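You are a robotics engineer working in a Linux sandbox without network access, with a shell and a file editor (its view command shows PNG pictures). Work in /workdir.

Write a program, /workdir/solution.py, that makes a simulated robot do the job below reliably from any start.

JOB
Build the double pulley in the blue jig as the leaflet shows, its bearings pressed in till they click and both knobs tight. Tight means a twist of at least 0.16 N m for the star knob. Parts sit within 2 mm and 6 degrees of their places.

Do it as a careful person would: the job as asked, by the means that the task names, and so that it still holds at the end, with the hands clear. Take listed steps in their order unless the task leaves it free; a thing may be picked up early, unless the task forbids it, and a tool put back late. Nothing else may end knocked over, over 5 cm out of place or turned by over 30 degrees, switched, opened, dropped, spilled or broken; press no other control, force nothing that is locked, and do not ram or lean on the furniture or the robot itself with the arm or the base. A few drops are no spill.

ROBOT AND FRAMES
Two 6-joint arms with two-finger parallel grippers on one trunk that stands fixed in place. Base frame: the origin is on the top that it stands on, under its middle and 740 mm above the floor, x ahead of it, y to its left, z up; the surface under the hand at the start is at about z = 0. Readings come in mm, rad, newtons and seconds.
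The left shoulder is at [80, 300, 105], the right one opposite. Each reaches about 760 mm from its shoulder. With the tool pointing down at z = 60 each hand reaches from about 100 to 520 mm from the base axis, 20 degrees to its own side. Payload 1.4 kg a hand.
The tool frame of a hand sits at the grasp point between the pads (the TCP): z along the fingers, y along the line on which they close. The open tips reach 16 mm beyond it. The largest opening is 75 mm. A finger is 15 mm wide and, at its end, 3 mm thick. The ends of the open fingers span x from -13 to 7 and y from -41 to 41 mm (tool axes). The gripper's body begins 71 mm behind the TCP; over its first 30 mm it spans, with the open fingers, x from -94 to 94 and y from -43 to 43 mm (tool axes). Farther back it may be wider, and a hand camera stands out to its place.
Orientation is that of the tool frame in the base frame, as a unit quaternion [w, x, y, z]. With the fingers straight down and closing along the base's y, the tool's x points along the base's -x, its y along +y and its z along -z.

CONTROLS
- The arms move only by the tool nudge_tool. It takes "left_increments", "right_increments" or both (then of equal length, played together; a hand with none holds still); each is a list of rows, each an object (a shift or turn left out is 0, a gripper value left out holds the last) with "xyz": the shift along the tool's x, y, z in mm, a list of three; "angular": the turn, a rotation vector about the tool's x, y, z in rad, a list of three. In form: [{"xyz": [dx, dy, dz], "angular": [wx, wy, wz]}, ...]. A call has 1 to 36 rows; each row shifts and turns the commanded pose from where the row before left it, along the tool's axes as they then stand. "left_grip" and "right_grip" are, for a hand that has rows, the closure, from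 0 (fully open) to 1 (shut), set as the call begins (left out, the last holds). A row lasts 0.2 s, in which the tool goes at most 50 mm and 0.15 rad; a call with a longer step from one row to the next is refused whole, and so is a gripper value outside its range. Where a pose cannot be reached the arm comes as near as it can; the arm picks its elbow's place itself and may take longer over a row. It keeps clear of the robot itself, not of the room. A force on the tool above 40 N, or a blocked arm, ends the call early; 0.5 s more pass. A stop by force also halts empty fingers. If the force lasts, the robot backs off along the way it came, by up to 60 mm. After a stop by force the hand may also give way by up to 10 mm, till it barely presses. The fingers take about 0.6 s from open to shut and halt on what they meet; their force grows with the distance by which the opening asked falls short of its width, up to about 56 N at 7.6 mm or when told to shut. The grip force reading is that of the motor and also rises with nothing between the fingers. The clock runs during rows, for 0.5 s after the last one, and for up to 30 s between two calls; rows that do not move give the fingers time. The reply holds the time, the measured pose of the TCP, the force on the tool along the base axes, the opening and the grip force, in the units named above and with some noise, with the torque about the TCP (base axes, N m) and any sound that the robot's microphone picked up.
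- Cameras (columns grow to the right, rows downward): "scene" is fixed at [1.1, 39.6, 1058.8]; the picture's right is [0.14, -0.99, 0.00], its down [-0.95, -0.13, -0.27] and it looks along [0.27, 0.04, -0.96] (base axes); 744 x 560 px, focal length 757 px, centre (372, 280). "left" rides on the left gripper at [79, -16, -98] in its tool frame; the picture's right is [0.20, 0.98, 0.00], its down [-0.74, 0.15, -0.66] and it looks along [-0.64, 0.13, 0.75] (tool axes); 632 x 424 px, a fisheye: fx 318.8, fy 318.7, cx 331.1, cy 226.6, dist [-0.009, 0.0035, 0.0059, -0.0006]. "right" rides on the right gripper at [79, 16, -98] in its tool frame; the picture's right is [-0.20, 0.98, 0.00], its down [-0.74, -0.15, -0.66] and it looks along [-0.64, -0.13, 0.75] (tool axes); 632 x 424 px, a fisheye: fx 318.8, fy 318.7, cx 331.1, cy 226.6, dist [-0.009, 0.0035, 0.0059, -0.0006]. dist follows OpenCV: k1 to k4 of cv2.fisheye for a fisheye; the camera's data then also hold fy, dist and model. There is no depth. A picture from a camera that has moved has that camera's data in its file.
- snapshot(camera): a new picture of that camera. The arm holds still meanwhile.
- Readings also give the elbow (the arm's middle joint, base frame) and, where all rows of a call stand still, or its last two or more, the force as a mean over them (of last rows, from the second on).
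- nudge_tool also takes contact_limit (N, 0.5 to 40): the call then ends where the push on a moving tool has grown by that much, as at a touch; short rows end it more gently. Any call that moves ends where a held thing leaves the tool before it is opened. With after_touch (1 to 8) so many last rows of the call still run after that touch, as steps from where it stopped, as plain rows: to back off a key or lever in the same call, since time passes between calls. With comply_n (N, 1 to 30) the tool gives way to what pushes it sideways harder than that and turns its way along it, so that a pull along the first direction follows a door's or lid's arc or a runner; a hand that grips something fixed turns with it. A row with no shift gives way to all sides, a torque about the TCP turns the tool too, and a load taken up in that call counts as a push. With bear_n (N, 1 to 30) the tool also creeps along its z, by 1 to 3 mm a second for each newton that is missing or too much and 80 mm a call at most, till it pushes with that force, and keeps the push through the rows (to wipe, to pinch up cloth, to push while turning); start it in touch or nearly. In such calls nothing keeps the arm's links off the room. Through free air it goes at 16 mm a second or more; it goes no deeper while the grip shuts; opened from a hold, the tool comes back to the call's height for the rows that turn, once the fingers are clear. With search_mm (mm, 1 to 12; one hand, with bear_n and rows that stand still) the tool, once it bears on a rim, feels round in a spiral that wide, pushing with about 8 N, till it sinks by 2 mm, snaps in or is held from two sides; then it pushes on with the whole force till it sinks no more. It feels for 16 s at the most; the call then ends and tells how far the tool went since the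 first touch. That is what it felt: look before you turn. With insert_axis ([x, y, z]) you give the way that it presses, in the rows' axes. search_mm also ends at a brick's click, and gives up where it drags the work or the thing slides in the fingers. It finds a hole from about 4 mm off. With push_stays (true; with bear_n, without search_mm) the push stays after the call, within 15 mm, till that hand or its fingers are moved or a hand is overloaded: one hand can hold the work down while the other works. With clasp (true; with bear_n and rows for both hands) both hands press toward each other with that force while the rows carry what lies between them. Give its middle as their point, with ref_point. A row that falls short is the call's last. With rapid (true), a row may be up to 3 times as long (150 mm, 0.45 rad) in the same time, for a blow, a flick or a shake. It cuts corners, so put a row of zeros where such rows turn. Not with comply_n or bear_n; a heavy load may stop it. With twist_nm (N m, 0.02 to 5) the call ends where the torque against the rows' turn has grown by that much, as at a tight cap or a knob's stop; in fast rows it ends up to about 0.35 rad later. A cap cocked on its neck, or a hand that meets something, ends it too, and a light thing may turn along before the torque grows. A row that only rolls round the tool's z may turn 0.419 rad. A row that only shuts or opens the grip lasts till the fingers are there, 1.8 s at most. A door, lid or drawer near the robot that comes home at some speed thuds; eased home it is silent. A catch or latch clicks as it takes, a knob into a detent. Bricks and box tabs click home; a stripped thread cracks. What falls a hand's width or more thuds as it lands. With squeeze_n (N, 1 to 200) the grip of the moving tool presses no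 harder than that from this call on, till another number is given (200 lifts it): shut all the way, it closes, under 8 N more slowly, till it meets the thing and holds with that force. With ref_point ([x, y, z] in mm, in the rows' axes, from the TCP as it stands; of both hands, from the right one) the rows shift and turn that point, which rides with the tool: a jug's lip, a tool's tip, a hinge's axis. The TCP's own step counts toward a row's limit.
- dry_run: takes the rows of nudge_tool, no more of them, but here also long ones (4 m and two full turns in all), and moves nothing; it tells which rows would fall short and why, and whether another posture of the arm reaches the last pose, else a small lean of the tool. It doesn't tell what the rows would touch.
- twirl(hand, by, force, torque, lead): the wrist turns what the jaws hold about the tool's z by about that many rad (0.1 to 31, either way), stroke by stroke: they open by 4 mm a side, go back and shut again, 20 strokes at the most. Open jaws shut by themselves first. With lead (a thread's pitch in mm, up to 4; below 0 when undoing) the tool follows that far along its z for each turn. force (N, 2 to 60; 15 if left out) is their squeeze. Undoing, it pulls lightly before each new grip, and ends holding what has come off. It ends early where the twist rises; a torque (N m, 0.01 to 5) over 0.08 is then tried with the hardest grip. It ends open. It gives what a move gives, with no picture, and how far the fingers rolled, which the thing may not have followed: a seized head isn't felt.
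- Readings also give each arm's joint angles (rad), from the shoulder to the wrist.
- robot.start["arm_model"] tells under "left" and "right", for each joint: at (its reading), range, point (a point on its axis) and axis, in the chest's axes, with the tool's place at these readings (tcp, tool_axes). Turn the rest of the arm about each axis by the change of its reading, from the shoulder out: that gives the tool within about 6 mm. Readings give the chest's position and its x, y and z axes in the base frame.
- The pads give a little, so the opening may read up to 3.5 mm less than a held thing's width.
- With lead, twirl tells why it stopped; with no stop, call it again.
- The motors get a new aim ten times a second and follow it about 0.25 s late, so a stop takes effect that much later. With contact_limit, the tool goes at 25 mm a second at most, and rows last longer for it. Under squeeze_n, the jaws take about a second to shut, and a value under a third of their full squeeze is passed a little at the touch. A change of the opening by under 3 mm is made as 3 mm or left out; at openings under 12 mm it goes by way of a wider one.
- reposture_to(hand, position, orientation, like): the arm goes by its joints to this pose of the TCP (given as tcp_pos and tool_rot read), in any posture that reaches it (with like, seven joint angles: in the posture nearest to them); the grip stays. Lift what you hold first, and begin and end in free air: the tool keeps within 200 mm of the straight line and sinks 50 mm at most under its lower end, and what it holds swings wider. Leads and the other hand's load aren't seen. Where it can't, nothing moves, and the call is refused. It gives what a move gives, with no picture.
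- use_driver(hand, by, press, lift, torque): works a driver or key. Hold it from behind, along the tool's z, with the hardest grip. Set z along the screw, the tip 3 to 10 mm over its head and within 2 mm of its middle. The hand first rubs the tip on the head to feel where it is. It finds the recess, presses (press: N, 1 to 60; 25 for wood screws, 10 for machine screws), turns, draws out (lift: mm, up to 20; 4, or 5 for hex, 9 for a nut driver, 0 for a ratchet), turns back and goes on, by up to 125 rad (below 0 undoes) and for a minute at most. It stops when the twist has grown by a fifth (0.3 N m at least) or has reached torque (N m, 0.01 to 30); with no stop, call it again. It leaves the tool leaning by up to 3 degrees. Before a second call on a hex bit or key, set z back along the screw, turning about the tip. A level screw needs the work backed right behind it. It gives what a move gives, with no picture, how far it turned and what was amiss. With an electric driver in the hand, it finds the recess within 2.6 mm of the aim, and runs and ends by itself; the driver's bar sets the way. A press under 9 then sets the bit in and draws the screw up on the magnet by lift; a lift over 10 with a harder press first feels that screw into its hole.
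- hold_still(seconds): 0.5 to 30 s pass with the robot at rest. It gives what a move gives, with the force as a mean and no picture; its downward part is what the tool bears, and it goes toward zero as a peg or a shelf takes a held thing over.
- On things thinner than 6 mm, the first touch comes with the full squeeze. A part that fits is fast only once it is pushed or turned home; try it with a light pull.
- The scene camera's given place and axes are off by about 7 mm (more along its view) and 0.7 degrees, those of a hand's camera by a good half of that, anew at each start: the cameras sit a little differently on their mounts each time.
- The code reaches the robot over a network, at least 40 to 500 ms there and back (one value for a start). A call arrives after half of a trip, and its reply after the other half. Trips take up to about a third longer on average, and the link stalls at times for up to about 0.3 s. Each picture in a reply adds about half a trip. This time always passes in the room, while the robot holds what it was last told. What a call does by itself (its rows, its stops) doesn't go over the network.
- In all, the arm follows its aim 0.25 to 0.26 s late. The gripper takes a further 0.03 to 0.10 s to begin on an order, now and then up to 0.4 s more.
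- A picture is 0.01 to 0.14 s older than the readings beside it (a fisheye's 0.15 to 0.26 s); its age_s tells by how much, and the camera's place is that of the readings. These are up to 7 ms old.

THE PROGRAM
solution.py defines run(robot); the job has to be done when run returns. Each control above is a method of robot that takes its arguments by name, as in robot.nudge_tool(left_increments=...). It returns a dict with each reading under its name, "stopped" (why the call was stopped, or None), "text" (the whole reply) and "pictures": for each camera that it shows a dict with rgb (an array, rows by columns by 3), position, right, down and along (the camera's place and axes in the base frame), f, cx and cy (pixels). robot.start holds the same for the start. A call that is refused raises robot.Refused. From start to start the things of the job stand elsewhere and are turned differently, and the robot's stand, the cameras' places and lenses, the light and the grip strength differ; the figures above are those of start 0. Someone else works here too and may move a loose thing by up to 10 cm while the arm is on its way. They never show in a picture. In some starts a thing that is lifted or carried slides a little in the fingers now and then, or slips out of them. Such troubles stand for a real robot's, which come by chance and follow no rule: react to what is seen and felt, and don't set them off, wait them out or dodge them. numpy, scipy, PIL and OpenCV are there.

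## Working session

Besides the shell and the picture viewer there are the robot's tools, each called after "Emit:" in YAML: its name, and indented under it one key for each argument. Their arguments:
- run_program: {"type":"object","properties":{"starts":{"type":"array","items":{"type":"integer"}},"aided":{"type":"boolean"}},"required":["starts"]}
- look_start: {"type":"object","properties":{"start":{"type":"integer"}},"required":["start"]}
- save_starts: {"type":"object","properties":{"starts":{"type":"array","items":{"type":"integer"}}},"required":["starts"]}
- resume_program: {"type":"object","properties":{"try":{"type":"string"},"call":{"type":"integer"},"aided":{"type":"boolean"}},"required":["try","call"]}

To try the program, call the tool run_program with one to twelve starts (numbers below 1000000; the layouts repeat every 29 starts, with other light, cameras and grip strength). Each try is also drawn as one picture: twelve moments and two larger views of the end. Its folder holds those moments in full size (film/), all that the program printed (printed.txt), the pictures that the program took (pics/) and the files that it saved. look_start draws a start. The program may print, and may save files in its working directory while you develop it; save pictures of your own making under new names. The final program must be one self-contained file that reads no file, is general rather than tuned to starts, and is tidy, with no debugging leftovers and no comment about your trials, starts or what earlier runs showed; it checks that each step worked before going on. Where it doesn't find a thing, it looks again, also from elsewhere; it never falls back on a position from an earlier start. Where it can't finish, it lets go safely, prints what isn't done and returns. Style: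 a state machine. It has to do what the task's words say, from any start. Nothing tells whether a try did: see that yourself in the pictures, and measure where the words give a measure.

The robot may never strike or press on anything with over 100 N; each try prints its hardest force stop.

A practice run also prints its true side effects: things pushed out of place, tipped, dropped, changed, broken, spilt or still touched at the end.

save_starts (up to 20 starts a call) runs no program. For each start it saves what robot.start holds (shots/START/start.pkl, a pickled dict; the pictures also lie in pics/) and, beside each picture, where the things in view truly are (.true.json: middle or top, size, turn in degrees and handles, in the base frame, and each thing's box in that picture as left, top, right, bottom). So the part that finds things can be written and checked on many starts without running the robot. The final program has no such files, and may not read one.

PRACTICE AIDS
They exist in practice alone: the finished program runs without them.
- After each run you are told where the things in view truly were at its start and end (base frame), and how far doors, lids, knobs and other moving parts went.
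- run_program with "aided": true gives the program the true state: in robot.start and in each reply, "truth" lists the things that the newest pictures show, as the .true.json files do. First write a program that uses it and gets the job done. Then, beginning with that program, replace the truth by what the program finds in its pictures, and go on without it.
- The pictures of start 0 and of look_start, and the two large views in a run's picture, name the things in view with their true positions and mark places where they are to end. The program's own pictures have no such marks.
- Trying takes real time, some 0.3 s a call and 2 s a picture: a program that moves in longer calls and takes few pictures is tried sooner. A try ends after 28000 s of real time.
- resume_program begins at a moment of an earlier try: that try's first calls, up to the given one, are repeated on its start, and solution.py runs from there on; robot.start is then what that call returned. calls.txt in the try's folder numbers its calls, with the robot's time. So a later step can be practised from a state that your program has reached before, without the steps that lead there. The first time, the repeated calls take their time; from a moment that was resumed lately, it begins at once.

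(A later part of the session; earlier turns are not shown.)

```bash
cd /workdir && ls && ls src tmp | head -100 && wc -l src/*.py && cat tmp/m14.py && cat final.py
```

```text
build.py
dev
final.py
pics
runs
shots
solution.py
src
start0
tmp
src:
00_head.py
10_geometry.py
20_picture.py
25_fingers.py
27_plan.py
30_jig.py
35_parts.py
40_model.py
45_arm.py
50_room.py
60_survey.py
70_plan.py
75_hands.py
77_knob.py
80_job.py
90_run.py

tmp:
a.png
al.py
b.png
b1.py
b2.py
b3.py
ba1.py
ba2.py
c1.py
collect.py
det.pkl
det.py
det2.py
e1.py
e2.py
e3.py
e4.py
e5.py
e6.py
e7.py
e8.py
e9.py
f1.py
feas.py
final_040.py
fine.py
fine2.py
fing.py
ft.py
hull.py
ih.py
k.py
lf.py
lying.pkl
m.py
m1.py
m10.py
m11.py
m12.py
m13.py
m14.py
m2.py
m3.py
m4.py
m5.py
m6.py
m7.py
m8.py
m9.py
n.sh
near.py
poses.pkl
s5.py
s6.npy
s6.py
s7.npy
s7.py
s8.py
sc.py
seen.pkl
self.py
self2.py
self3.py
self4.py
self5.py
self6.py
self7.py
self8.py
self9.py
show.py
sights.pkl
src_019
src_023
src_028
src_038
src_040
src_old
t.py
t1.py
t10.py
t11.py
     7 src/00_head.py
   194 src/10_geometry.py
   273 src/20_picture.py
    41 src/25_fingers.py
    60 src/27_plan.py
    65 src/30_jig.py
   432 src/35_parts.py
    78 src/40_model.py
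   226 src/45_arm.py
   255 src/50_room.py
   267 src/60_survey.py
   205 src/70_plan.py
   228 src/75_hands.py
   115 src/77_knob.py
   272 src/80_job.py
     4 src/90_run.py
  2722 total
def run(robot):
    global REC
    watchdog(1200);robot=REC=Recorder(robot,0)
    try:
        job=Job(robot);job.MOST_SETBACKS=1
        def stop(): checkpoint(job,'x');job.hands.park(job.hands.arms[0]);job.hands.park(job.hands.arms[1])
        Job.choose=lambda self:stop()
        job.run()
    except BaseException: print(_tb.format_exc()[-600:],flush=True)
    robot.save()
"""Builds the tidy solution.py from src/, without the development calls."""
import ast,glob,sys
text='\n\n\n'.join(open(f).read().strip('\n') for f in sorted(glob.glob('/workdir/src/*.py')))+'\n'
text=text.replace('"""\n\n\nfrom','"""\n\nfrom',1)
DEV={'note','tag','checkpoint','align_note'}
def dev(n): return isinstance(n,ast.Expr) and isinstance(n.value,ast.Call) and getattr(n.value.func,'id','') in DEV
drop=set()
for n in ast.walk(ast.parse(text)):
    if dev(n) or (isinstance(n,ast.If) and not n.orelse and all(map(dev,n.body))): drop|=set(range(n.lineno,n.end_lineno+1))
lines=[l for i,l in enumerate(text.split('\n'),1) if i not in drop and not l.endswith('# dev')]
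out='\n'.join(lines)
tree=ast.parse(out);open('/workdir/solution.py','w').write(out)
import builtins,collections
names=collections.Counter(n.id for n in ast.walk(tree) if isinstance(n,ast.Name) and isinstance(n.ctx,ast.Load))
attrs=collections.Counter(n.attr for n in ast.walk(tree) if isinstance(n,ast.Attribute) and isinstance(n.ctx,ast.Load))
stored={n.id for n in ast.walk(tree) if isinstance(n,ast.Name) and isinstance(n.ctx,ast.Store)}|{n.name for n in ast.walk(tree) if isinstance(n,(ast.FunctionDef,ast.ClassDef))}
args={n.arg for n in ast.walk(tree) if isinstance(n,ast.arg)}|{(n.asname or n.name) for n in ast.walk(tree) if isinstance(n,ast.alias)}|{n.name for n in ast.walk(tree) if isinstance(n,ast.ExceptHandler)}
print('lines',len(lines),'longest',max(map(len,lines)),'undefined',[n for n in names if n not in stored|args and not hasattr(builtins,n)])
print('unused',[n for n in stored|{n.attr for n in ast.walk(tree) if isinstance(n,ast.Attribute)} if not names[n] and not attrs[n] and not n.startswith(('_','is_'))])
for f in ast.walk(tree):
    if isinstance(f,ast.FunctionDef):
        loads={n.id for n in ast.walk(f) if isinstance(n,ast.Name) and isinstance(n.ctx,ast.Load)}
        un={n.id for n in ast.walk(f) if isinstance(n,ast.Name) and isinstance(n.ctx,ast.Store)}-loads-{'_'}
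        if un: print('unused local',f.name,un)
```

```bash
cd /workdir && cat src/45_arm.py src/50_room.py
```

```text
# ----------------------------------------------------------------------------
# An arm: moves to true poses, grips and looks.
# ----------------------------------------------------------------------------

FULL_OPENING = 75.0
TIP_POINT = np.array([0.0, 0.0, TIP])


class Setback(Exception):
    """A step did not work."""


def turn_between(first, second):
    return np.arccos(np.clip(((first[..., :3, :3] * second[..., :3, :3]).sum((-1, -2)) - 1) / 2, -1, 1))


class Arm:
    def __init__(self, robot, side):
        self.robot, self.side = robot, side
        self.joints, self.play, self.clicks = None, np.zeros(2), 0
        self.read(robot.start)
        self.aim = self.tool
        self.model = ArmModel(side, inverse(self.tool) @ Picture(robot.start['pictures'][side]).pose)
        self.load = None
        self.barred = np.zeros((0, 6))

    def read(self, reply):
        w, x, y, z = reply[self.side + '_tool_rot']
        self.tool = pose(reply[self.side + '_tcp_pos'], Rotation.from_quat([x, y, z, w]).as_matrix())
        self.opening = reply[self.side + '_gripper_width']
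        self.force = np.array(reply[self.side + '_wrist_force'])
        self.torque = np.array(reply[self.side + '_ft_torque'])
        self.stopped = reply['stopped']
        sounds = [line for line in reply['text'].splitlines() if line.startswith('heard')]
        self.clicks += any('snap' in sound or 'click' in sound for sound in sounds)
        self.passes(backward(self.side, self.tool))

    def passes(self, joints):
        """Keeps track of the side on which the first and the last joint have taken up their play."""
        if self.joints is not None:
            self.play = np.clip(self.play + (joints - self.joints)[[0, 5]] / 0.0018, -1, 1)
        self.joints = joints

    @property
    def hand(self):
        return self.model.hand(self.joints, self.play)

    def room(self, hands):
        return joint_room(self.model.joints(hands))

    def within_reach(self, hands):
        """These poses, leaning away from the shoulder about the fingertips as far as the joints need it."""
        tips = apply(hands, TIP_POINT[None])[..., 0, :]
        outward = (tips - shoulder(self.side)) * [1, 1, 0]
        axis = np.cross(outward / norm(outward)[..., None], UP)
        result, room = hands.copy(), self.room(hands)
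        for lean in np.arange(0.04, 1.0, 0.04):
            if np.all(room > 0.05):
                break
            rot = from_rotvec(lean * axis) @ hands[..., :3, :3]
            leaning = pose(tips - TIP * rot[..., 2], rot)
            better = (room <= 0.05) & (self.room(leaning) > room)
            result = np.where(better[..., None, None], leaning, result)
            room = self.room(result)
        return result

    def rows(self, start, path):
        """The steps that take the tool from a pose through these joint angles."""
        if not np.isfinite(path).all():
            raise Setback('out of the %s arm\'s reach' % self.side)
        tools = np.concatenate([start[None], forward(self.side, path)])
        return [{'xyz': step[:3, 3].tolist(), 'angular': to_rotvec(step[:3, :3]).tolist()}
                for step in inverse(tools[:-1]) @ tools[1:]]

    def send(self, path, opening=None, onward=False, wait=0, **options):
        """Runs through joint angles after wait still rows, from where the arm is or, if onward, from its last aim."""
        path, start = np.reshape(path, (-1, 6)), self.aim if onward else self.tool
        rows, end = [{}] * wait + self.rows(start, path), forward(self.side, path[-1]) if len(path) else start
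        if opening is not None:
            options[self.side + '_grip'] = float(np.clip(1 - opening / FULL_OPENING, 0, 1))
        for first in range(0, len(rows), 36):
            reply = self.robot.nudge_tool(**{self.side + '_increments': rows[first:first + 36]}, **options)
            if reply['stopped'] or 'would meet' in reply['text']:
                break
        for joints in path[:-1] if len(path) > 3 and not reply['stopped'] else ():
            self.passes(joints)
        self.read(reply)
        self.aim = self.tool if self.stopped or 'would meet' in reply['text'] else end
        if self.load is not None and opening is None and not self.holds():
            raise Setback('the %s slipped out of the %s hand' % (self.load.kind.name, self.side))
        if 'would meet the other arm' in reply['text']:
            raise Setback('the other arm is in the %s arm\'s way' % self.side)
        if 'would meet' in reply['text']:
            self.bar(self.joints)

    def bar(self, joints):
        """Notes a posture that the robot's own body does not allow."""
        self.barred = np.vstack([self.barred, joints])
        raise Setback('the robot\'s own body is in the %s arm\'s way' % self.side)

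    def tightness(self, joints, opening):
        """For joint angles: 0 if the hand keeps well clear of the robot's body and of barred postures, over 6 if not at all."""
        gap = self.model.gap(joints, opening)
        unlike = np.nan_to_num(np.abs((joints[..., None, :] - self.barred) * [1.5, 1, 1, 1, 1, 0.5]).max(-1))
        return 7 * ramp(-gap, -3, 6) + 1.8 * ramp(-gap, -24, -3) + 2 * ramp(-unlike, -0.5, -0.1).sum(-1)

    def holds(self):
        return self.load is not None and self.opening > 0.6 * self.load.kind.width

    def paced(self, waypoints):
        """The joint angles, row by row, on a way through waypoints that starts and ends gently."""
        corners = np.vstack([self.joints, waypoints])
        if not np.isfinite(corners).all():
            raise Setback('out of the %s arm\'s reach' % self.side)
        dense = np.vstack([np.linspace(a, b, 20, endpoint=False) for a, b in zip(corners, corners[1:])] + [corners[-1]])
        tools = forward(self.side, dense)
        effort = np.max([norm(np.diff(tools[:, :3, 3], axis=0)) / 36, turn_between(tools[:-1], tools[1:]) / 0.115,
                         np.abs(np.diff(dense, axis=0)).max(1) / 0.14], 0)
        spent = np.concatenate([[0], np.cumsum(effort + 1e-6)])
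        shares = np.cumsum([0.5] + [1.0] * int(spent[-1]) + [0.5, 0.2])
        return np.stack([np.interp(shares / shares[-1] * spent[-1], spent, column) for column in dense.T], 1)

    def allowed(self, path):
        """Whether a path keeps off the robot's own body; where it comes near, the robot is asked."""
        if not self.tightness(path, FULL_OPENING).any():
            return True
        rows = self.rows(self.tool, path[np.linspace(0, len(path) - 1, min(len(path), 36)).round().astype(int)])
        return 'would meet' not in self.robot.dry_run(**{self.side + '_increments': rows})['text']

    def glide(self, ways, opening=None):
        """Goes through free air by the first of these ways, each a list of joint angles, that is allowed."""
        path = next(filter(self.allowed, map(self.paced, ways)), None)
        if path is None:
            self.bar(ways[0][-1])
        self.send(path, opening)
        if not self.stopped and norm(self.tool[:3, 3] - self.aim[:3, 3]) > 14:
            note('glide off', self.tool[:3, 3] - self.aim[:3, 3])
            self.send(np.linspace(self.joints, path[-1], 4)[1:])
        if self.stopped:
            raise Setback('the %s arm was stopped on its way' % self.side)

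    def line(self, target, step, start=None):
        """Joint angles along the straight line to a true pose, at most step apart."""
        start = self.hand if start is None else start
        turn, shift = to_rotvec(start[:3, :3].T @ target[:3, :3]), target[:3, 3] - start[:3, 3]
        count = int(np.ceil(max(norm(shift) / step, norm(turn) / 0.11, 0.5)))
        shares = np.arange(1, count + 1)[:, None] / count
        hands = pose(start[:3, 3] + shares * shift, start[:3, :3] @ from_rotvec(shares * turn))
        moves = (self.model.joints(target, self.play) - self.joints)[[0, 5]]
        path = self.model.joints(hands, np.where(np.abs(moves) > 0.0006, np.sign(moves), self.play))
        if joint_room(path).min() < min(-0.02, joint_room(self.joints) - 0.05):
            raise Setback('out of the %s arm\'s reach' % self.side)
        return path

    def miss(self, target):
        """Where the fingertips are, from where a pose has them."""
        return apply(self.hand, TIP_POINT) - apply(target, TIP_POINT)

    def move(self, target, aside=2.0, high=3.0, step=10.0, tries=4, opening=None):
        """Goes straight through free air to a true pose, and corrects till it is that near."""
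        for _ in range(tries):
            miss = self.miss(target)
            if opening is None and norm(miss[:2]) + 8 * turn_between(self.hand, target) < aside and abs(miss[2]) < high:
                break
            self.send(self.line(target, step), opening)
            opening = None
            if self.stopped:
                raise Setback('the %s arm was stopped on its way' % self.side)

    @property
    def aimed(self):
        return self.model.hand(backward(self.side, self.aim), self.play)

    def push(self, target, step=4.0, **options):
        """Shifts the aim straight to a true pose; what is in the way bears the soft joints' force."""
        self.send(self.line(target, step, self.aimed), onward=True, **options)

    def sink(self, target, stride=3.2):
        """Lowers the hand to a pose in strides and stops where something bears it; True if it does."""
        height = self.aimed[2, 3] - target[2, 3]
        for height in np.linspace(height, 0, max(int(np.ceil(height / stride)), 1) + 1)[1:]:
            before = self.hand[2, 3]
            self.push(shifted(target, height * UP), stride / 2)
            if self.stopped or (self.lag() > 2.4 and before - self.hand[2, 3] < 0.5 * stride):
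                return True
        return False

    def lag(self):
        return self.hand[2, 3] - self.aimed[2, 3]

    def ease(self, lift=0.0):
        """Takes the push off what the hand bears on."""
        self.push(shifted(self.aimed, (self.lag() + lift) * UP))

    def set_jaws(self, opening):
        self.send([], opening, True, 1)

    def look(self):
        picture = Picture(self.robot.snapshot(camera=self.side)['pictures'][self.side])
        picture.joints, picture.play, picture.opening = self.joints, self.play, self.opening
        return self.place_picture(picture)

    def place_picture(self, picture):
        """Sets a picture's pose and hidden part by what is known of the arm by now."""
        picture.pose = self.model.hand(picture.joints, picture.play) @ self.model.mount
        picture.hidden[:] = 0
        hide_fingers(picture, self.model.mount, picture.opening)
        return picture

    def find_fingers(self, pictures):
        """Finds the camera's true seat on the hand from pictures of the open fingers."""
        for picture in pictures:
            picture.hidden[:] = 0
        fits = [fit_fingers(picture, self.model.mount, picture.opening) for picture in pictures]
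        shifts = [fit.x for fit in fits if fit.share > max(0.45, 0.8 * max(other.share for other in fits))]
        if not shifts:
            raise Setback('the %s fingers do not show' % self.side)
        self.model.mount = pose(-np.median(shifts, 0)) @ self.model.mount

    def tucked(self, swing, roll=0.0, radius=230.0):
        """A high pose near the shoulder; swing and roll count outward from straight ahead."""
        swing, roll = SIDES[self.side] * np.asarray(swing), SIDES[self.side] * np.asarray(roll)
        place = np.stack([radius * np.cos(swing), radius * np.sin(swing), 55 + 0 * swing], -1) + shoulder(self.side)
        return pose(place, tool_rot(swing + roll))


# ----------------------------------------------------------------------------
# The room: what lies where, and how near a hand would come to it.
# ----------------------------------------------------------------------------

LEAFLET_HALF, LEAFLET_SLOPE, LEAFLET_LENGTH = 210.0, np.radians(60), 297.0
WRIST_POINTS = np.vstack([ring(34, level, 8) + [70, 0, 0] for level in (-32, 28)] + [ring(44, level, 10) for level in (40, 100)])


def hand_points(opening):
    """Points on the lower side of the fingers, the gripper, its camera and its motors."""
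    profile = ((-94, -101), (-94, -71), (-70, -71), (-45, -71), (-15, -71), (20, -71), (60, -78), (94, -84), (94, -110))
    body = [(x, y, z) for x, z in profile for y in (-43, -21, 0, 21, 43)] + [(0, -70, -90), (0, 70, -90)]
    wrist = np.vstack([ring(*size) for size in ((46, -120, 13), (50, -140, 13), (55, -160, 9))]) - [44, 0, 0]
    return np.vstack([finger_points(opening), body, wrist])


class Thing:
    """A part that lies loose, or seems to."""

    def __init__(self, kind, where):
        self.kind, self.pose = kind, where
        self.belief = self.quality = 0.0
        self.relays = 0

    @property
    def middle(self):
        return apply(self.pose, self.kind.core()).mean(0)[:2]


class Room:
    """A map of the table in the base frame, built up from the hands' pictures."""

    CELL, LOW, HIGH = 4.0, np.array([-160.0, -800.0]), np.array([880.0, 800.0])
    SCATTER = 170.0
    MARGINS = ((-8, 8.0), (-4, 4.0), (2, 6.0), (7, 1.0), (14, 0.3), (24, 0.1), (8, 1.5))

    def __init__(self, overview):
        self.cells = Plan.grid(self.LOW, self.HIGH, self.CELL)
        self.overview = Plan(overview, self.LOW, self.HIGH, self.CELL).layer('table wood', 0, 0) > 0.6
        self.forget_ground()
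        self.jig = self.leaflet = None
        self.things = []
        self.built = []
        self.wanted = dict.fromkeys(KINDS, 2)
        self.fallen = {}
        self.shoulders = {side: shoulder(side)[:2] for side in SIDES}

    def forget_ground(self):
        self.flat, self.bare, self.wood, self.white, self.seen, self.searched = np.zeros((6,) + self.cells.shape[:2], np.float32)

    def add_ground(self, picture):
        plan, eye = Plan(picture, self.LOW, self.HIGH, self.CELL), picture.pose[:3, 3]
        near = norm(self.cells - eye[:2]) < 2.2 * eye[2]
        seen = near * plan.level(0)[1]
        self.seen += seen
        self.bare += seen * plan.layer('table', 0, 0)
        self.wood += seen * plan.layer('wood', 0, 0)
        self.white += seen * plan.layer('white', 3, 0)
        self.flat = np.maximum(self.flat, near * plan.layer(GROUND, 0, 0))
        return plan

    def find_leaflet(self, plan):
        """Places the leaflet where white begins behind bare table, beyond the jig."""
        bare, white = ((layer + 0.1) / (self.seen + 0.3) for layer in (self.bare, self.white))
        local = apply(inverse(self.jig), np.dstack([self.cells, 0 * self.seen]))
        behind, best = (np.abs(local[..., 0] - 200) < 100) & (np.abs(local[..., 1]) < 120), (0.0, None)
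        for yaw in yaw_of(self.jig) + np.radians(np.arange(-15, 16, 1.5)):
            def strip(layer, near, far, inner, outer):
                def shape(x, y):
                    ahead, aside = x * np.cos(yaw) + y * np.sin(yaw), np.abs(y * np.cos(yaw) - x * np.sin(yaw))
                    return (ahead > near) & (ahead < far) & (aside >= inner) & (aside < outer)
                return plan.mean(layer, outer + 20, shape)
            score = (strip(white, 2, 16, 0, LEAFLET_HALF) * strip(bare, -16, -2, 0, LEAFLET_HALF) * behind
                     * (1 - 0.3 * strip(white, 2, 16, LEAFLET_HALF + 5, LEAFLET_HALF + 40)))
            if score.max() > best[0]:
                best = score.max(), flat_pose(*self.cells[np.unravel_index(score.argmax(), score.shape)], yaw)
        self.leaflet = best[1]

    def on_leaflet(self, place, margin=0.0):
        local = apply(inverse(self.leaflet), place)
        return (local[..., 0] > -margin) & (np.abs(local[..., 1]) < LEAFLET_HALF + margin)

    def in_jig(self, place, margin=0.0):
        return (np.abs(apply(inverse(self.jig), place)[..., :2]) < JIG_HALF + margin).all(-1)

    def sightings(self, picture, middle, reach):
        """The wanted parts that a picture shows; round where one has fallen, it may lie in any posture."""
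        found = [entry for entry in find_parts(picture, self.wanted, middle, reach) if not self.in_jig(entry[2].pose[:3, 3])]
        for part, (place, scatter) in self.fallen.items():
            found = [entry for entry in found if entry[0] is not part or np.abs(entry[2].pose[:2, 3] - place[:2]).max() > scatter]
            found += [(kind, score, fit) for kind, score, fit in find_parts(picture, POSTURES[part], place, scatter)
                      if not self.is_look_alike(kind, fit.pose, picture.pose[:3, 3])]
        return found

    def is_look_alike(self, kind, where, eye):
        """Whether what seems to be a fallen part is something that has been there before."""
        core = apply(where, kind.core())
        loose = [thing for part in self.wanted for thing in self.surest(part)
                 if part is not kind.part or (thing.kind is BOLT and kind.tilt)]
        if any(in_line(eye, core, apply(thing.pose, thing.kind.core()), thing.kind.core_radius) for thing in self.built + loose
               if thing.kind.part is not PLATE or kind.part is PLATE):
            return True
        return kind.tilt != 0 and (self.flat[norm(self.cells - core.mean(0)[:2]) < 8] - 0.6).sum() <= 0

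    def add_parts(self, picture, middle=None, reach=280):
        """Notes the loose parts that a picture shows."""
        eye = picture.pose[:3, 3]
        middle = picture.on_level(picture.centre * [1, 0.5], 0) if middle is None else middle
        for kind, score, fit in self.sightings(picture, middle, reach):
            place, distance = fit.pose[:3, 3], norm(fit.local[:3, 3])
            if distance > 400 or self.on_leaflet(place, 0 if kind in KINDS else 8):
                continue
            new = Thing(kind, fit.pose)
            thing = next((old for old in self.things if old.kind.part is kind.part and norm(old.middle - new.middle) < 15), new)
            if thing is new:
                self.things.append(thing)
            quality = fit.merit * min(1.0, score / 0.6) * min(1.0, 260 / distance) ** 2
            thing.belief += quality if kind in KINDS else 2 * quality
            if kind not in KINDS: note('fallen', kind.name, kind.tilt, place, fit.pose[2, 2], fit.share, fit.merit, quality, truths(kind.name, near=place))
            if quality > thing.quality:
                thing.kind, thing.quality = kind, quality
                thing.pose = flat_pose(*place[:2], yaw_of(fit.pose), kind.rests_at) if kind in KINDS else fit.pose
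        inside = cv2.erode(picture.open_view(), np.ones((31, 31)), borderValue=0)
        pixels = picture.project(np.dstack([self.cells, 10 + 0 * self.seen]))
        self.searched += picture.sample(inside, pixels) * (norm(self.cells - eye[:2]) < min(250, 1.15 * eye[2]))

    def lift(self, thing):
        """A loose part has been taken up."""
        self.things.remove(thing)
        self.flat[norm(self.cells - thing.pose[:2, 3]) < thing.kind.radius + 6] = 1

    def lay(self, thing, spot):
        """A part has been laid on the bare table."""
        if thing.kind.rests_at:
            self.fallen.setdefault(thing.kind, (spot[:3, 3], self.SCATTER))
            thing.kind = POSTURES[thing.kind][0]
        thing.pose, thing.quality, thing.belief, thing.relays = spot, 0.3, 3.0, thing.relays + 1
        self.things.append(thing)

    def build(self, kind, where):
        """A part has been put in its seat."""
        self.built.append(Thing(kind, where))
        self.things = [thing for thing in self.things if thing.kind.part is not kind or norm(thing.middle - where[:2, 3]) > 15]
        self.wanted[kind] -= 1
        if not self.wanted[kind]:
            del self.wanted[kind]
            self.fallen.pop(kind, None)
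            self.things = [thing for thing in self.things if thing.kind.part is not kind]

    def unbuild(self, kind, place):
        """A part has left its seat."""
        self.built = [thing for thing in self.built if thing.kind is not kind or norm(thing.pose[:3, 3] - place) > 1]
        self.wanted[kind] = self.wanted.get(kind, 0) + 1

    def hints(self, overview, kinds):
        """The places at which the fixed camera seems to show parts of these kinds that are not known yet."""
        plan = Plan(overview, self.LOW, self.HIGH, 2.0)
        postures = [posture for kind in kinds for posture in (POSTURES[kind] if kind in self.fallen else (kind,))]
        return [guess[:2, 3] for kind in postures for _, guess in kind.guesses(plan, 6)
                if all(norm(thing.pose[:2, 3] - guess[:2, 3]) > 25 for thing in self.things if thing.belief > 0.45)]

    def drop_ghosts(self, picture):
        """Forgets the loose parts in whose places a picture shows bare table."""
        table, view = Colours(picture.rgb(0.8))['table'].astype(np.float32), picture.open_view()
        for thing in [thing for thing in self.things if not thing.kind.tilt]:
            pixels = picture.project(apply(thing.pose, thing.kind.part.underside() * 0.7 + min(thing.kind.height, 6) * UP))
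            if (norm(thing.pose[:3, 3] - picture.pose[:3, 3]) < 330 and picture.sample(view, pixels).min() > 0.9
                    and picture.sample(table, pixels).mean() > 0.6):
                note('ghost', thing.kind.name, thing.pose[:2, 3])
                self.things.remove(thing)

    def unsearch(self, place):
        """Counts the table as less searched, the more so the nearer to a place."""
        self.searched = np.minimum(self.searched, 3 * ramp(norm(self.cells - place[:2]), 50, 300) - 2)

    def loose(self, kind):
        """The parts of a kind that are believed in, the surest first."""
        sure = [thing for thing in self.things if thing.kind.part is kind and thing.belief > 0.45 and not any(
            other.belief > thing.belief and norm(other.middle - thing.middle) < 18 for other in self.things)]
        return sorted(sure, key=lambda thing: -thing.belief)

    def surest(self, kind):
        return self.loose(kind)[:self.wanted[kind]]

    def bare_cells(self):
        return (self.bare > 0.6 * self.seen) & (self.seen > 0.5)

    def table_top(self):
        """The cells between those where the table or a wooden bench has been seen; walls may stand beyond them."""
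        tops = self.overview | ((self.bare + self.wood > 0.6 * self.seen) & (self.seen > 0.5))
        bare = cv2.morphologyEx(tops.astype(np.uint8), cv2.MORPH_OPEN, np.ones((9, 9)))
        bare[norm(self.cells - [200, 0]) < 200] = 1
        rim = cv2.convexHull(cv2.findNonZero(bare))
        return cv2.fillConvexPoly(0 * bare, cv2.convexHull(np.vstack([rim, rim * [1, 0]]).astype(np.int32)), 1) > 0

    def widened(self, layer, margin):
        size = 2 * round(abs(margin) / self.CELL) + 1
        return (cv2.dilate if margin > 0 else cv2.erode)(layer, cv2.getStructuringElement(cv2.MORPH_ELLIPSE, (size, size)))

    def heights(self, without=None, open_axles=()):
        """Maps of how high things stand, widened by each of the margins; the last is of unknown clutter."""
        points = np.dstack([self.cells, 0 * self.seen])
        known, heights = np.zeros((2,) + self.seen.shape, np.float32)

        def stand(where, height):
            heights[where] = np.maximum(heights[where], height[where] if np.ndim(height) else height)

        axles = apply(self.jig, AXLES[list(open_axles)]) if open_axles else np.zeros((0, 3))
        built = [thing for thing in self.built if np.all(norm(axles[:, :2] - thing.pose[:2, 3]) > 45)]
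        for thing in built + [thing for kind in self.wanted for thing in self.loose(kind)]:
            local = apply(inverse(thing.pose), points)
            gap = norm(local[..., :2]) - thing.kind.radius
            if thing.kind.part is PLATE:
                gap = (np.abs(local[..., :2]) - [68, 28]).max(-1)
            known[gap < 14] = 1
            if thing is not without:
                stand(gap < 0, thing.pose[2, 3] + thing.kind.height)
        strange = (self.flat < 0.5) & (self.seen > 0.5) & (known == 0)
        if self.jig is not None:
            strange &= ~self.in_jig(points, 10)
            stand(self.in_jig(points), JIG_TOP - 2)
            for collar in () if open_axles else apply(self.jig, AXLES):
                stand(norm(points - collar) < 16, COLLAR_TOP)
        if self.leaflet is not None:
            ahead = apply(inverse(self.leaflet), points)[..., 0]
            strange &= ~self.on_leaflet(points, 16)
            stand(self.on_leaflet(points, 6), np.minimum((ahead + 6) * np.tan(LEAFLET_SLOPE), LEAFLET_LENGTH))
        stand(self.widened(np.uint8(self.table_top()), -12) == 0, 900)
        post = np.mean(list(self.shoulders.values()), 0) - [60, 0]
        strange &= norm(self.cells - post) > 60
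        stand(norm(self.cells - post) < 42, 55)
        for place in self.shoulders.values():
            strange &= (np.abs(self.cells - place) > [52, 118]).any(-1)
            stand(norm(self.cells - place) < 40, 130)
        clutter = np.float32(82) * cv2.morphologyEx(strange.astype(np.uint8), cv2.MORPH_OPEN, np.ones((7, 7)))
        layers = [heights] * (len(self.MARGINS) - 1) + [clutter]
        return np.array([self.widened(layer, margin) for layer, (margin, _) in zip(layers, self.MARGINS)])

    def covered(self, place):
        """Whether a loose part may hide a place."""
        return any(norm(thing.middle - place[:2]) < thing.kind.radius + 10 for kind in self.wanted for thing in self.surest(kind))

    def overhang(self, thing):
        """For a loose part: over 6 if something stands over it that it would take along when lifted."""
        lifted = shifted(thing.pose, (15 - thing.pose[2, 3]) * UP)
        return self.crowding(self.heights(thing), apply(lifted, thing.kind.underside()))

    def crowding(self, heights, points):
        """For sets of points: 0 if they are well clear, over 6 if they would touch."""
        index = np.clip(np.round((points[..., :2] - self.LOW) / self.CELL), 0, np.array(self.seen.shape) - 1).astype(int)
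        under = heights[:, index[..., 0], index[..., 1]]
        return sum(cost * ((layer > 0) & (points[..., 2] < layer + margin / 2)).any(-1)
                   for layer, (margin, cost) in zip(under, self.MARGINS))
```

```bash
cd /workdir && cat src/60_survey.py src/40_model.py; cat build.py; python3 final.py
```

```text
# ----------------------------------------------------------------------------
# The workplace: both arms, their ways through the room, and looking round.
# ----------------------------------------------------------------------------

TRAVEL_HEIGHT = 88.0


class Workplace:
    def __init__(self, robot):
        self.robot, self.room = robot, Room(Picture(robot.start['pictures']['scene']))
        self.arms = [Arm(robot, side) for side in SIDES]
        self.parked = set()
        self.clear_views = {}

    def other(self, arm):
        return self.arms[1 - self.arms.index(arm)]

    @staticmethod
    def points(arm):
        """Points on a hand and on what it holds."""
        points = hand_points(arm.opening)
        return points if arm.load is None else np.vstack([points, apply(arm.load.pose, arm.load.kind.underside())])

    def crowding(self, arm, hands, heights, opening=None):
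        """For poses of a hand, as it is or empty with this opening: 0 if they are well clear, over 6 if they would touch."""
        points, opening = (self.points(arm), arm.opening) if opening is None else (hand_points(opening), opening)
        joints = arm.model.joints(hands)
        wrist = apply(hands @ pose(DOWN @ -LINKS[5], DOWN @ spin(2, -np.nan_to_num(joints[..., 5]))), WRIST_POINTS)
        points = np.concatenate([apply(hands, points), wrist], -2)
        return self.room.crowding(heights, points) + arm.tightness(joints, opening) + 8 * ramp(-wrist[..., 2].min(-1), -32, -12)

    @staticmethod
    def passable(arm, hands):
        """Poses on the way up or down, leaning as the joints need it and shifted as the robot's own body needs it."""
        hands = arm.within_reach(hands)
        shifts = np.vstack([ring(radius, 0.0, 12) for radius in (0, 8, 16, 30, 45, 65)])[11:]
        choices = shifted(hands[..., None, :, :], shifts)
        joints, height = arm.model.joints(choices), apply(hands, TIP_POINT[None])[..., 2]
        cost = (np.maximum(20 - arm.model.gap(joints, arm.opening), 0) + 0.2 * norm(shifts)
                + 100 * (joint_room(joints) < 0.03) + 100 * (norm(shifts) > np.maximum(height - 30, 0)))
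        return shifted(hands, shifts[cost.argmin(-1)])

    @staticmethod
    def ways(arm, end):
        """Ways to joint angles, the plainest first: direct, raised, drawn in to the shoulder, or swung clear of the post."""
        def drawn_in(joints, radius):
            return np.concatenate([joints[:1], arm.model.joints(arm.tucked(0.0, 0.0, radius))[1:5], joints[5:]])

        start, middle = arm.joints, (arm.joints + end) / 2
        raised = arm.model.joints(arm.within_reach(shifted(arm.model.hand(middle), 45 * UP)))
        first, last = (np.append(np.clip(joints[0], -1, 1), joints[1:]) for joints in (start, end))
        return [[end], [raised, end], [drawn_in(middle, 230), end], [drawn_in(start, 230), drawn_in(end, 230), end],
                [first, last, end], [drawn_in(start, 160), drawn_in(end, 160), end],
                [first, drawn_in(first, 160), drawn_in(end, 160), end], [drawn_in(start, 160), drawn_in(last, 160), last, end]]

    def way_cost(self, arm, way, heights, opening):
        """How near a way comes to things and for how long; what its ends cannot avoid counts less."""
        if joint_room(np.array(way)).min() < -0.02:
            return np.inf
        corners, other = np.vstack([arm.joints] + way), self.other(arm)
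        joints = np.vstack([np.linspace(a, b, 24) for a, b in zip(corners, corners[1:])])
        hands = arm.model.hand(joints)
        lowest = apply(hands, self.points(arm))[..., 2].min(-1)
        dip = max(0.0, min(lowest[0], lowest[-1], 70.0) - 6 - lowest.min())
        crowding = self.crowding(arm, hands, heights, opening) + arm.model.nearness(joints, other.model.balls(other.joints))
        at_ends = np.maximum(np.minimum.accumulate(crowding), np.minimum.accumulate(crowding[::-1])[::-1])
        stretch = crowding[1:] @ norm(np.diff(hands[:, :3, 3], axis=0))
        return (crowding.max() + (crowding - at_ends).max()) / 2 + stretch / 500 + 0.05 * dip

    def fly(self, arm, target, opening=None):
        """Takes a hand to a high pose by the clearest of several ways."""
        self.parked.discard(arm.side)
        end, heights = arm.model.joints(target), self.room.heights()
        if joint_room(end) < -0.02:
            raise Setback('out of the %s arm\'s reach' % arm.side)
        ways = self.ways(arm, end)
        costs = [self.way_cost(arm, way, heights, opening) + 0.08 * rank for rank, way in enumerate(ways)]
        note('fly', arm.side, np.array(costs))
        if opening is not None and arm.tightness(end, FULL_OPENING):
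            arm.set_jaws(opening)
        arm.glide([ways[k] for k in np.argsort(costs) if costs[k] < min(costs) + 3], opening)

    def above(self, arm, hand, overhang=0.0):
        """The pose at travelling height over a pose of the hand."""
        tips = apply(hand, TIP_POINT[None])[..., 0, 2]
        return self.passable(arm, shifted(hand, np.maximum(TRAVEL_HEIGHT + overhang - tips, 0)[..., None] * UP))

    def rise(self, arm):
        """Lifts a hand straight up to travelling height, leaning and swerving only where it must."""
        hand = arm.hand
        lowest = apply(hand, self.points(arm))[:, 2].min()
        if lowest < TRAVEL_HEIGHT - 12:
            shares = np.linspace(0, 1, 8)[1:, None]
            hands = self.passable(arm, shifted(hand, shares * (TRAVEL_HEIGHT - 5 - lowest) * UP))
            swerves = arm.model.joints(shifted(hands, shares * ring(40, 0.0, 8)[:, None]))
            swerves = sorted(swerves[joint_room(swerves).min(-1) > 0], key=lambda way: arm.tightness(way, arm.opening).sum())
            arm.glide([arm.model.joints(hands), *swerves])

    def rests(self, arm, heights):
        """Poses in which a hand can wait, and what each costs."""
        swing, roll, radius = mesh(np.arange(0.0, 1.7, 0.15), (0.0, 0.7), (190, 215, 330, 420))
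        hands = arm.within_reach(arm.tucked(swing, roll, radius))
        return hands, self.crowding(arm, hands, heights) + 0.3 * np.abs(swing - 0.3) + 0.1 * roll + np.abs(radius - 215) / 700

    def park(self, arm, busy=None):
        """Rests a hand clear of the room, and of the joint angles at which the other arm will be busy."""
        other = self.other(arm)

        def nearness(joints):
            return other.model.nearness(other.joints if busy is None else busy, arm.model.balls(joints)).max()

        if arm.side in self.parked and nearness(arm.joints) == 0:
            return
        hands, costs = self.rests(arm, self.room.heights())
        costs += [2 * nearness(joints) for joints in arm.model.joints(hands)]
        if arm.side not in self.parked or 2 * nearness(arm.joints) > costs.min():
            self.rise(arm)
            self.fly(arm, hands[costs.argmin()])
            self.parked.add(arm.side)

    def go_over(self, arm, target, opening=None):
        """Gets the other hand out of the way and takes this one up and over to a high pose."""
        self.rise(arm)
        ends = arm.model.joints(shifted(target, -np.linspace(0, TRAVEL_HEIGHT, 3)[:, None] * UP))
        busy = np.vstack([np.linspace(arm.joints, ends[0], 6), ends, arm.joints])
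        self.park(self.other(arm), busy[np.isfinite(busy).all(1)])
        self.fly(arm, target, opening)

    def hindrance(self, arm, hands, heights):
        """For poses of a hand: how near the other arm is at the least, wherever it waits."""
        other, joints = self.other(arm), arm.model.joints(hands)
        rests, costs = self.rests(other, heights)
        rests = rests[costs < costs.min() + 1]
        farthest = {(rests[:, :2, 3] @ (ahead, aside * SIDES[other.side])).argmax()
                    for ahead, aside in ((1, 0.1), (0, 1), (-1, 0.1))}
        return np.min([arm.model.nearness(joints, other.model.balls(other.model.joints(rests[k]))) for k in farthest], 0)

    def shows(self, arm, hands, points):
        """For poses of the open hand, which points its camera would show."""
        picture, view = self.clear_views[arm.side]
        local = apply(inverse(hands @ arm.model.mount), points)
        return picture.sample(view, picture.project_local(local)) > 0.9

    def free(self, arm, hands):
        """Those of the poses that the open hand reaches with room to spare."""
        hands, heights = hands[arm.room(hands) > 0.06], self.room.heights()
        return hands[self.crowding(arm, hands, heights, FULL_OPENING) + self.hindrance(arm, hands, heights) < 0.09]

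    def sight_jig(self, arm, picture, known):
        """Learns the arm's errors from the jig, if the picture shows all its sides."""
        fit = fit_jig(picture, self.room.jig, 8, 0.04, (20, 12, 7, 4)) if known else None
        if fit is None or fit.sides.min() < 6 or fit.sides.sum() < 55:
            fit = find_jig(picture)
        if fit is not None:
            if self.room.jig is None:
                yaw = wrap(yaw_of(fit.pose), np.pi)
                self.room.jig = flat_pose(*fit.pose[:2, 3], yaw)
            corners = np.roll(JIG_CORNERS, 2 * (fit.pose[:2, 0] @ self.room.jig[:2, 0] < 0), 0)
            arm.model.learn(picture, apply(self.room.jig, JIG_CORNERS), apply(fit.local, corners))

    def toward_jig(self, arm, pictures):
        """A new high pose that will show all of what seems to be the jig in these pictures, or None."""
        _, jig = max((guess for picture in pictures for guess in guess_jig(picture)), key=itemgetter(0), default=(0, None))
        if jig is None:
            return None
        ahead, aside = jig[:2, 3] - shoulder(arm.side)[:2]
        swings = SIDES[arm.side] * np.arctan2(aside, ahead) + np.arange(-0.4, 0.41, 0.1)
        hands = self.free(arm, arm.within_reach(arm.tucked(*mesh(swings, np.arange(-1.6, 1.7, 0.2), (230, 290, 340)))))
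        shown = self.shows(arm, hands, apply(jig, np.vstack([JIG_RIM + shift for shift in ring(40, 0.0, 6)]))).mean(-1)
        unlike = norm(arm.model.joints(hands)[:, None] - [picture.joints for picture in pictures]).min(-1)
        return hands[(shown + 0.5 * np.minimum(unlike, 0.6)).argmax()] if len(hands) else None

    def first_look(self, arm):
        """Looks round from near the shoulder, till the fingers and the jig are found."""
        pictures = []
        for count, (swing, roll) in enumerate(((0.1, 0), (-0.5, 0), (-0.95, -0.2), (-0.75, -0.8), (-0.2, -0.5),
                                               (-1.2, 0.3), (-0.7, 0.5), (-1.1, -0.7)), 1):
            view = self.toward_jig(arm, pictures) if count in (4, 5, 7) else None
            self.go_over(arm, arm.within_reach(arm.tucked(swing, roll)) if view is None else view, FULL_OPENING)
            pictures.append(arm.look())
            if count == 3:
                arm.find_fingers(pictures)
                view = arm.place_picture(pictures[0]).open_view()
                self.clear_views[arm.side] = pictures[0], cv2.erode(view, np.ones((21, 21)), borderValue=0)
            for picture in pictures if count == 3 else pictures[3:][-1:]:
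                self.sight_jig(arm, arm.place_picture(picture), False)
            if len(arm.model.sights) >= 2 or (arm.model.sights and count >= 5):
                return [arm.place_picture(picture) for picture in pictures]
        raise Setback('the %s hand does not see the jig' % arm.side)

    def learn_arm(self, arm):
        """Looks at the jig in postures as unlike as possible."""
        yaw, pitch, height, back, aside = mesh(np.arange(-2.6, 2.7, 0.2), (-0.15, 0.05, 0.25, 0.45), (100, 130, 160),
                                               (-40, -10, 20, 50, 90, 140), (-40, 0, 40))
        offsets = np.stack([-back - 170 * np.tan(pitch), aside, height], -1)
        hands = self.free(arm, pose(self.room.jig[:3, 3] + (spin(2, yaw) @ offsets[..., None])[..., 0], tool_rot(yaw, pitch)))
        shown = self.shows(arm, hands, apply(self.room.jig, JIG_RIM)).reshape(-1, 4, 6).sum(-1)
        hands = hands[(shown.min(1) >= 3) & (shown.sum(1) >= 20)]

        def traits(joints):
            return np.concatenate([joints * [2, 2, 2, 2, 3, 1], gravity_torques(arm.side, joints)[..., 3:5] * 1.5], -1)

        choices, taken, pictures = traits(arm.model.joints(hands)), [sight[0] for sight in arm.model.sights], []
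        picks = []
        for _ in range(min(6, len(hands))):
            picks.append(norm(choices[:, None] - traits(np.array(taken))).min(1).argmax())
            taken.append(arm.model.joints(hands[picks[-1]]))
        for pick in sorted(picks, key=lambda pick: choices[pick, 5] * SIDES[arm.side]):
            self.go_over(arm, arm.within_reach(hands[pick]))
            pictures.append(arm.look())
            self.sight_jig(arm, pictures[-1], True)
        note('learnt', arm.side, len(hands), arm.model.misfit, np.degrees(arm.model.terms[:12]), arm.model.terms[12:18])
        if len(arm.model.sights) < 4:
            raise Setback('the %s hand saw too little of the jig' % arm.side)
        return pictures

    def survey(self):
        """Finds the jig and the leaflet, learns both arms' errors, and notes the parts seen on the way."""
        seen = []
        for arm in self.arms:
            pictures = self.first_look(arm)
            for picture in pictures:
                plan = self.room.add_ground(picture)
            self.room.find_leaflet(plan)
            seen += [(arm, picture) for picture in pictures + self.learn_arm(arm)]
            self.room.shoulders[arm.side] = shoulder(arm.side)[:2] + arm.model.terms[12:14]
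        across = self.room.shoulders['left'] - self.room.shoulders['right']
        for arm in self.arms:
            arm.model.base_yaw = np.arctan2(-across[0], across[1])
        self.room.forget_ground()
        for arm, picture in seen:
            plan = self.room.add_ground(arm.place_picture(picture))
        self.room.find_leaflet(plan)
        note('jig', self.room.jig[:2, 3], yaw_of(self.room.jig), 'leaflet', self.room.leaflet[:2, 3], yaw_of(self.room.leaflet))
        for _, picture in seen:
            self.room.add_parts(picture)

    def search(self, kinds):
        """Takes one more picture: where parts of these kinds may be, or where the table is least searched."""
        room, best = self.room, (0.0, None, None)
        cells = np.dstack([room.cells, 10 + 0 * room.seen])[::5, ::5].reshape(-1, 3)
        reach = np.min([norm(cells[:, :2] - place) for place in room.shoulders.values()], 0)
        worth = (0.25 ** room.searched * (room.seen < 0.5) + 0.25 ** room.searched * (room.seen >= 0.5)
                 * cv2.dilate(room.bare / (room.seen + 0.01), np.ones((9, 9))))[::5, ::5].ravel()
        worth *= (reach > 90) * ramp(-reach, -850, -450) * (cells[:, 0] > 0) * ~room.on_leaflet(cells)
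        hints = room.hints(Picture(self.robot.snapshot(camera='scene')['pictures']['scene']), kinds)
        worth *= 1 + 20 * np.any([norm(cells[:, :2] - hint) < 40 for hint in hints], 0)
        cells, worth = cells[worth > 1e-4 * worth.max()], worth[worth > 1e-4 * worth.max()]
        for arm in self.arms:
            swing, roll, radius = mesh(np.arange(-1.6, 1.3, 0.2), np.arange(-1.8, 1.9, 0.6), (190, 250, 310, 370, 430, 500, 560))
            hands = self.free(arm, arm.within_reach(arm.tucked(swing, roll, radius)))
            hands = hands[hands[:, 1, 3] * SIDES[arm.side] > -60]
            eyes = (hands @ arm.model.mount)[:, None, :3, 3]
            close = norm(cells[:, :2] - eyes[..., :2]) < np.minimum(250, 1.15 * eyes[..., 2])
            gains = (self.shows(arm, hands, cells) * close) @ worth * (0.6 if arm.side in self.parked else 1.0)
            if len(gains) and gains.max() > best[0]:
                best = gains.max(), arm, hands[gains.argmax()]
        _, arm, hand = best
        if arm is None:
            raise Setback('nowhere left to look')
        self.go_over(arm, hand, FULL_OPENING)
        picture = arm.look()
        room.add_ground(picture)
        room.drop_ghosts(picture)
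        room.add_parts(picture)


# ----------------------------------------------------------------------------
# Where a hand truly is, learnt from pictures of the jig.
# ----------------------------------------------------------------------------

class ArmModel:
    """The hand's true pose for read joint angles: offsets, sag and play of the joints, and the arm's seat."""

    SPREAD = np.concatenate([np.radians([4, 3, 3, 3, 3, 3]), np.radians([0.05, 0.08, 0.5, 1.2]), np.radians([0.06, 0.08]),
                             [25, 25, 1.5], [1.0, 1.0, 1.0], np.radians([0.4, 0.4, 0.4])])
    USUAL = np.concatenate([np.zeros(6), np.radians([0, 0, 0.75, 2.2]), np.radians([0.1, 0.03]), np.zeros(9)])
    LINK_BALLS = ((1, 0.35, 42), (1, 0.68, 42), (1, 1.0, 48), (2, 0.33, 48), (2, 0.66, 40), (2, 1.0, 42), (3, 1.0, 42))
    HAND_BALLS = np.array([(0, 0, -130, 42), (-44, 0, -78, 55), (84, 0, -112, 34), (30, 0, -95, 36), (-10, 0, -20, 40)])
    RADII = np.array([ball[-1] for ball in (*LINK_BALLS, *HAND_BALLS)])

    def __init__(self, side, mount):
        self.side, self.mount = side, mount
        self.terms, self.base_yaw = self.USUAL.copy(), 0.0
        self.sights = []

    def errors(self, joints, play, terms):
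        errors = terms[:6] + 0 * joints
        errors[..., 1:5] += terms[6:10] * gravity_torques(self.side, joints)[..., 1:5]
        errors[..., [0, 5]] -= terms[10:12] * np.asarray(play)
        return errors

    def hand(self, joints, play=(0, 0), terms=None):
        terms = self.terms if terms is None else terms
        tool = forward(self.side, joints + self.errors(joints, play, terms))
        return shifted(tool, terms[12:15]) @ small_pose(terms[15:])

    def joints(self, hand, play=(0, 0)):
        """The joint readings at which the hand is truly at these poses."""
        true = backward(self.side, shifted(hand @ inverse(small_pose(self.terms[15:])), -self.terms[12:15]))
        return true - self.errors(true - self.errors(true, play, self.terms), play, self.terms)

    def balls(self, joints):
        """The middles of balls that cover the arm and its hand."""
        places, _, tool = chain(self.side, joints + self.errors(joints, (0, 0), self.terms))
        links = np.stack([(1 - share) * places[..., k, :] + share * places[..., k + 1, :] for k, share, _ in self.LINK_BALLS], -2)
        return np.concatenate([links, apply(tool, self.HAND_BALLS[:, :3])], -2) + self.terms[12:15]

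    def gap(self, joints, opening):
        """How far the hand keeps from the robot's body, both as the robot reckons it and truly."""
        true = joints + self.errors(joints, (0, 0), self.terms) - self.base_yaw * np.eye(6)[0]
        return np.minimum(body_gap(self.side, joints, opening), body_gap(self.side, true, opening) + 4)

    def nearness(self, joints, other):
        """For joint angles: 0 if the arm keeps well clear of the other arm's balls, over 6 if it would touch them."""
        gaps = norm(self.balls(joints)[..., None, :] - other) - self.RADII[:, None] - self.RADII
        gap = np.nan_to_num(gaps.min((-1, -2)))
        return 6 * ramp(-gap, -50, -15) + 1.5 * ramp(-gap, -85, -50)

    def fit(self, sights):
        """The terms that explain these sights best, after the misfit that they leave."""
        joints, play, corners, seen = (np.array(column) for column in zip(*sights))
        seen = seen / norm(seen)[..., None]

        def residuals(x):
            cameras = self.hand(joints, play, self.USUAL + x * self.SPREAD) @ self.mount
            local = apply(inverse(cameras), corners)
            return np.concatenate([(local / norm(local)[..., None] - seen).ravel() / 0.003, x])

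        robust = np.concatenate([np.full(seen.size, 3.0), np.full(len(self.SPREAD), 30.0)])
        x = least_squares(residuals, (self.terms - self.USUAL) / self.SPREAD, 4, robust if len(seen) > 3 else None)
        return residuals(x).std(), self.USUAL + x * self.SPREAD

    def learn(self, picture, corners, seen):
        """Adds a picture in which points with known places were seen at these places in the camera's frame.

        Where the sights disagree, the one that fits least is left out."""
        self.sights.append((picture.joints, picture.play, corners, seen))
        misfit, self.terms = self.fit(self.sights)
        if misfit > 0.8 and len(self.sights) > 6:
            fits = [self.fit(self.sights[:k] + self.sights[k + 1:]) for k in range(len(self.sights))]
            misfit, self.terms = min(fits, key=itemgetter(0))
        self.misfit = misfit  # dev


import glob,sys,re
src=''.join(open(f).read() for f in sorted(glob.glob('/workdir/src/*.py')))
main=open(sys.argv[1]).read()
out=src+open('/workdir/dev/rec.py').read()+'\n'+(f'RESUME={sys.argv[2:]!r}\n')+main
open('/workdir/solution.py','w').write(out);compile(out,'solution.py','exec')
lines 2690 longest 130 undefined []
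unused []
```

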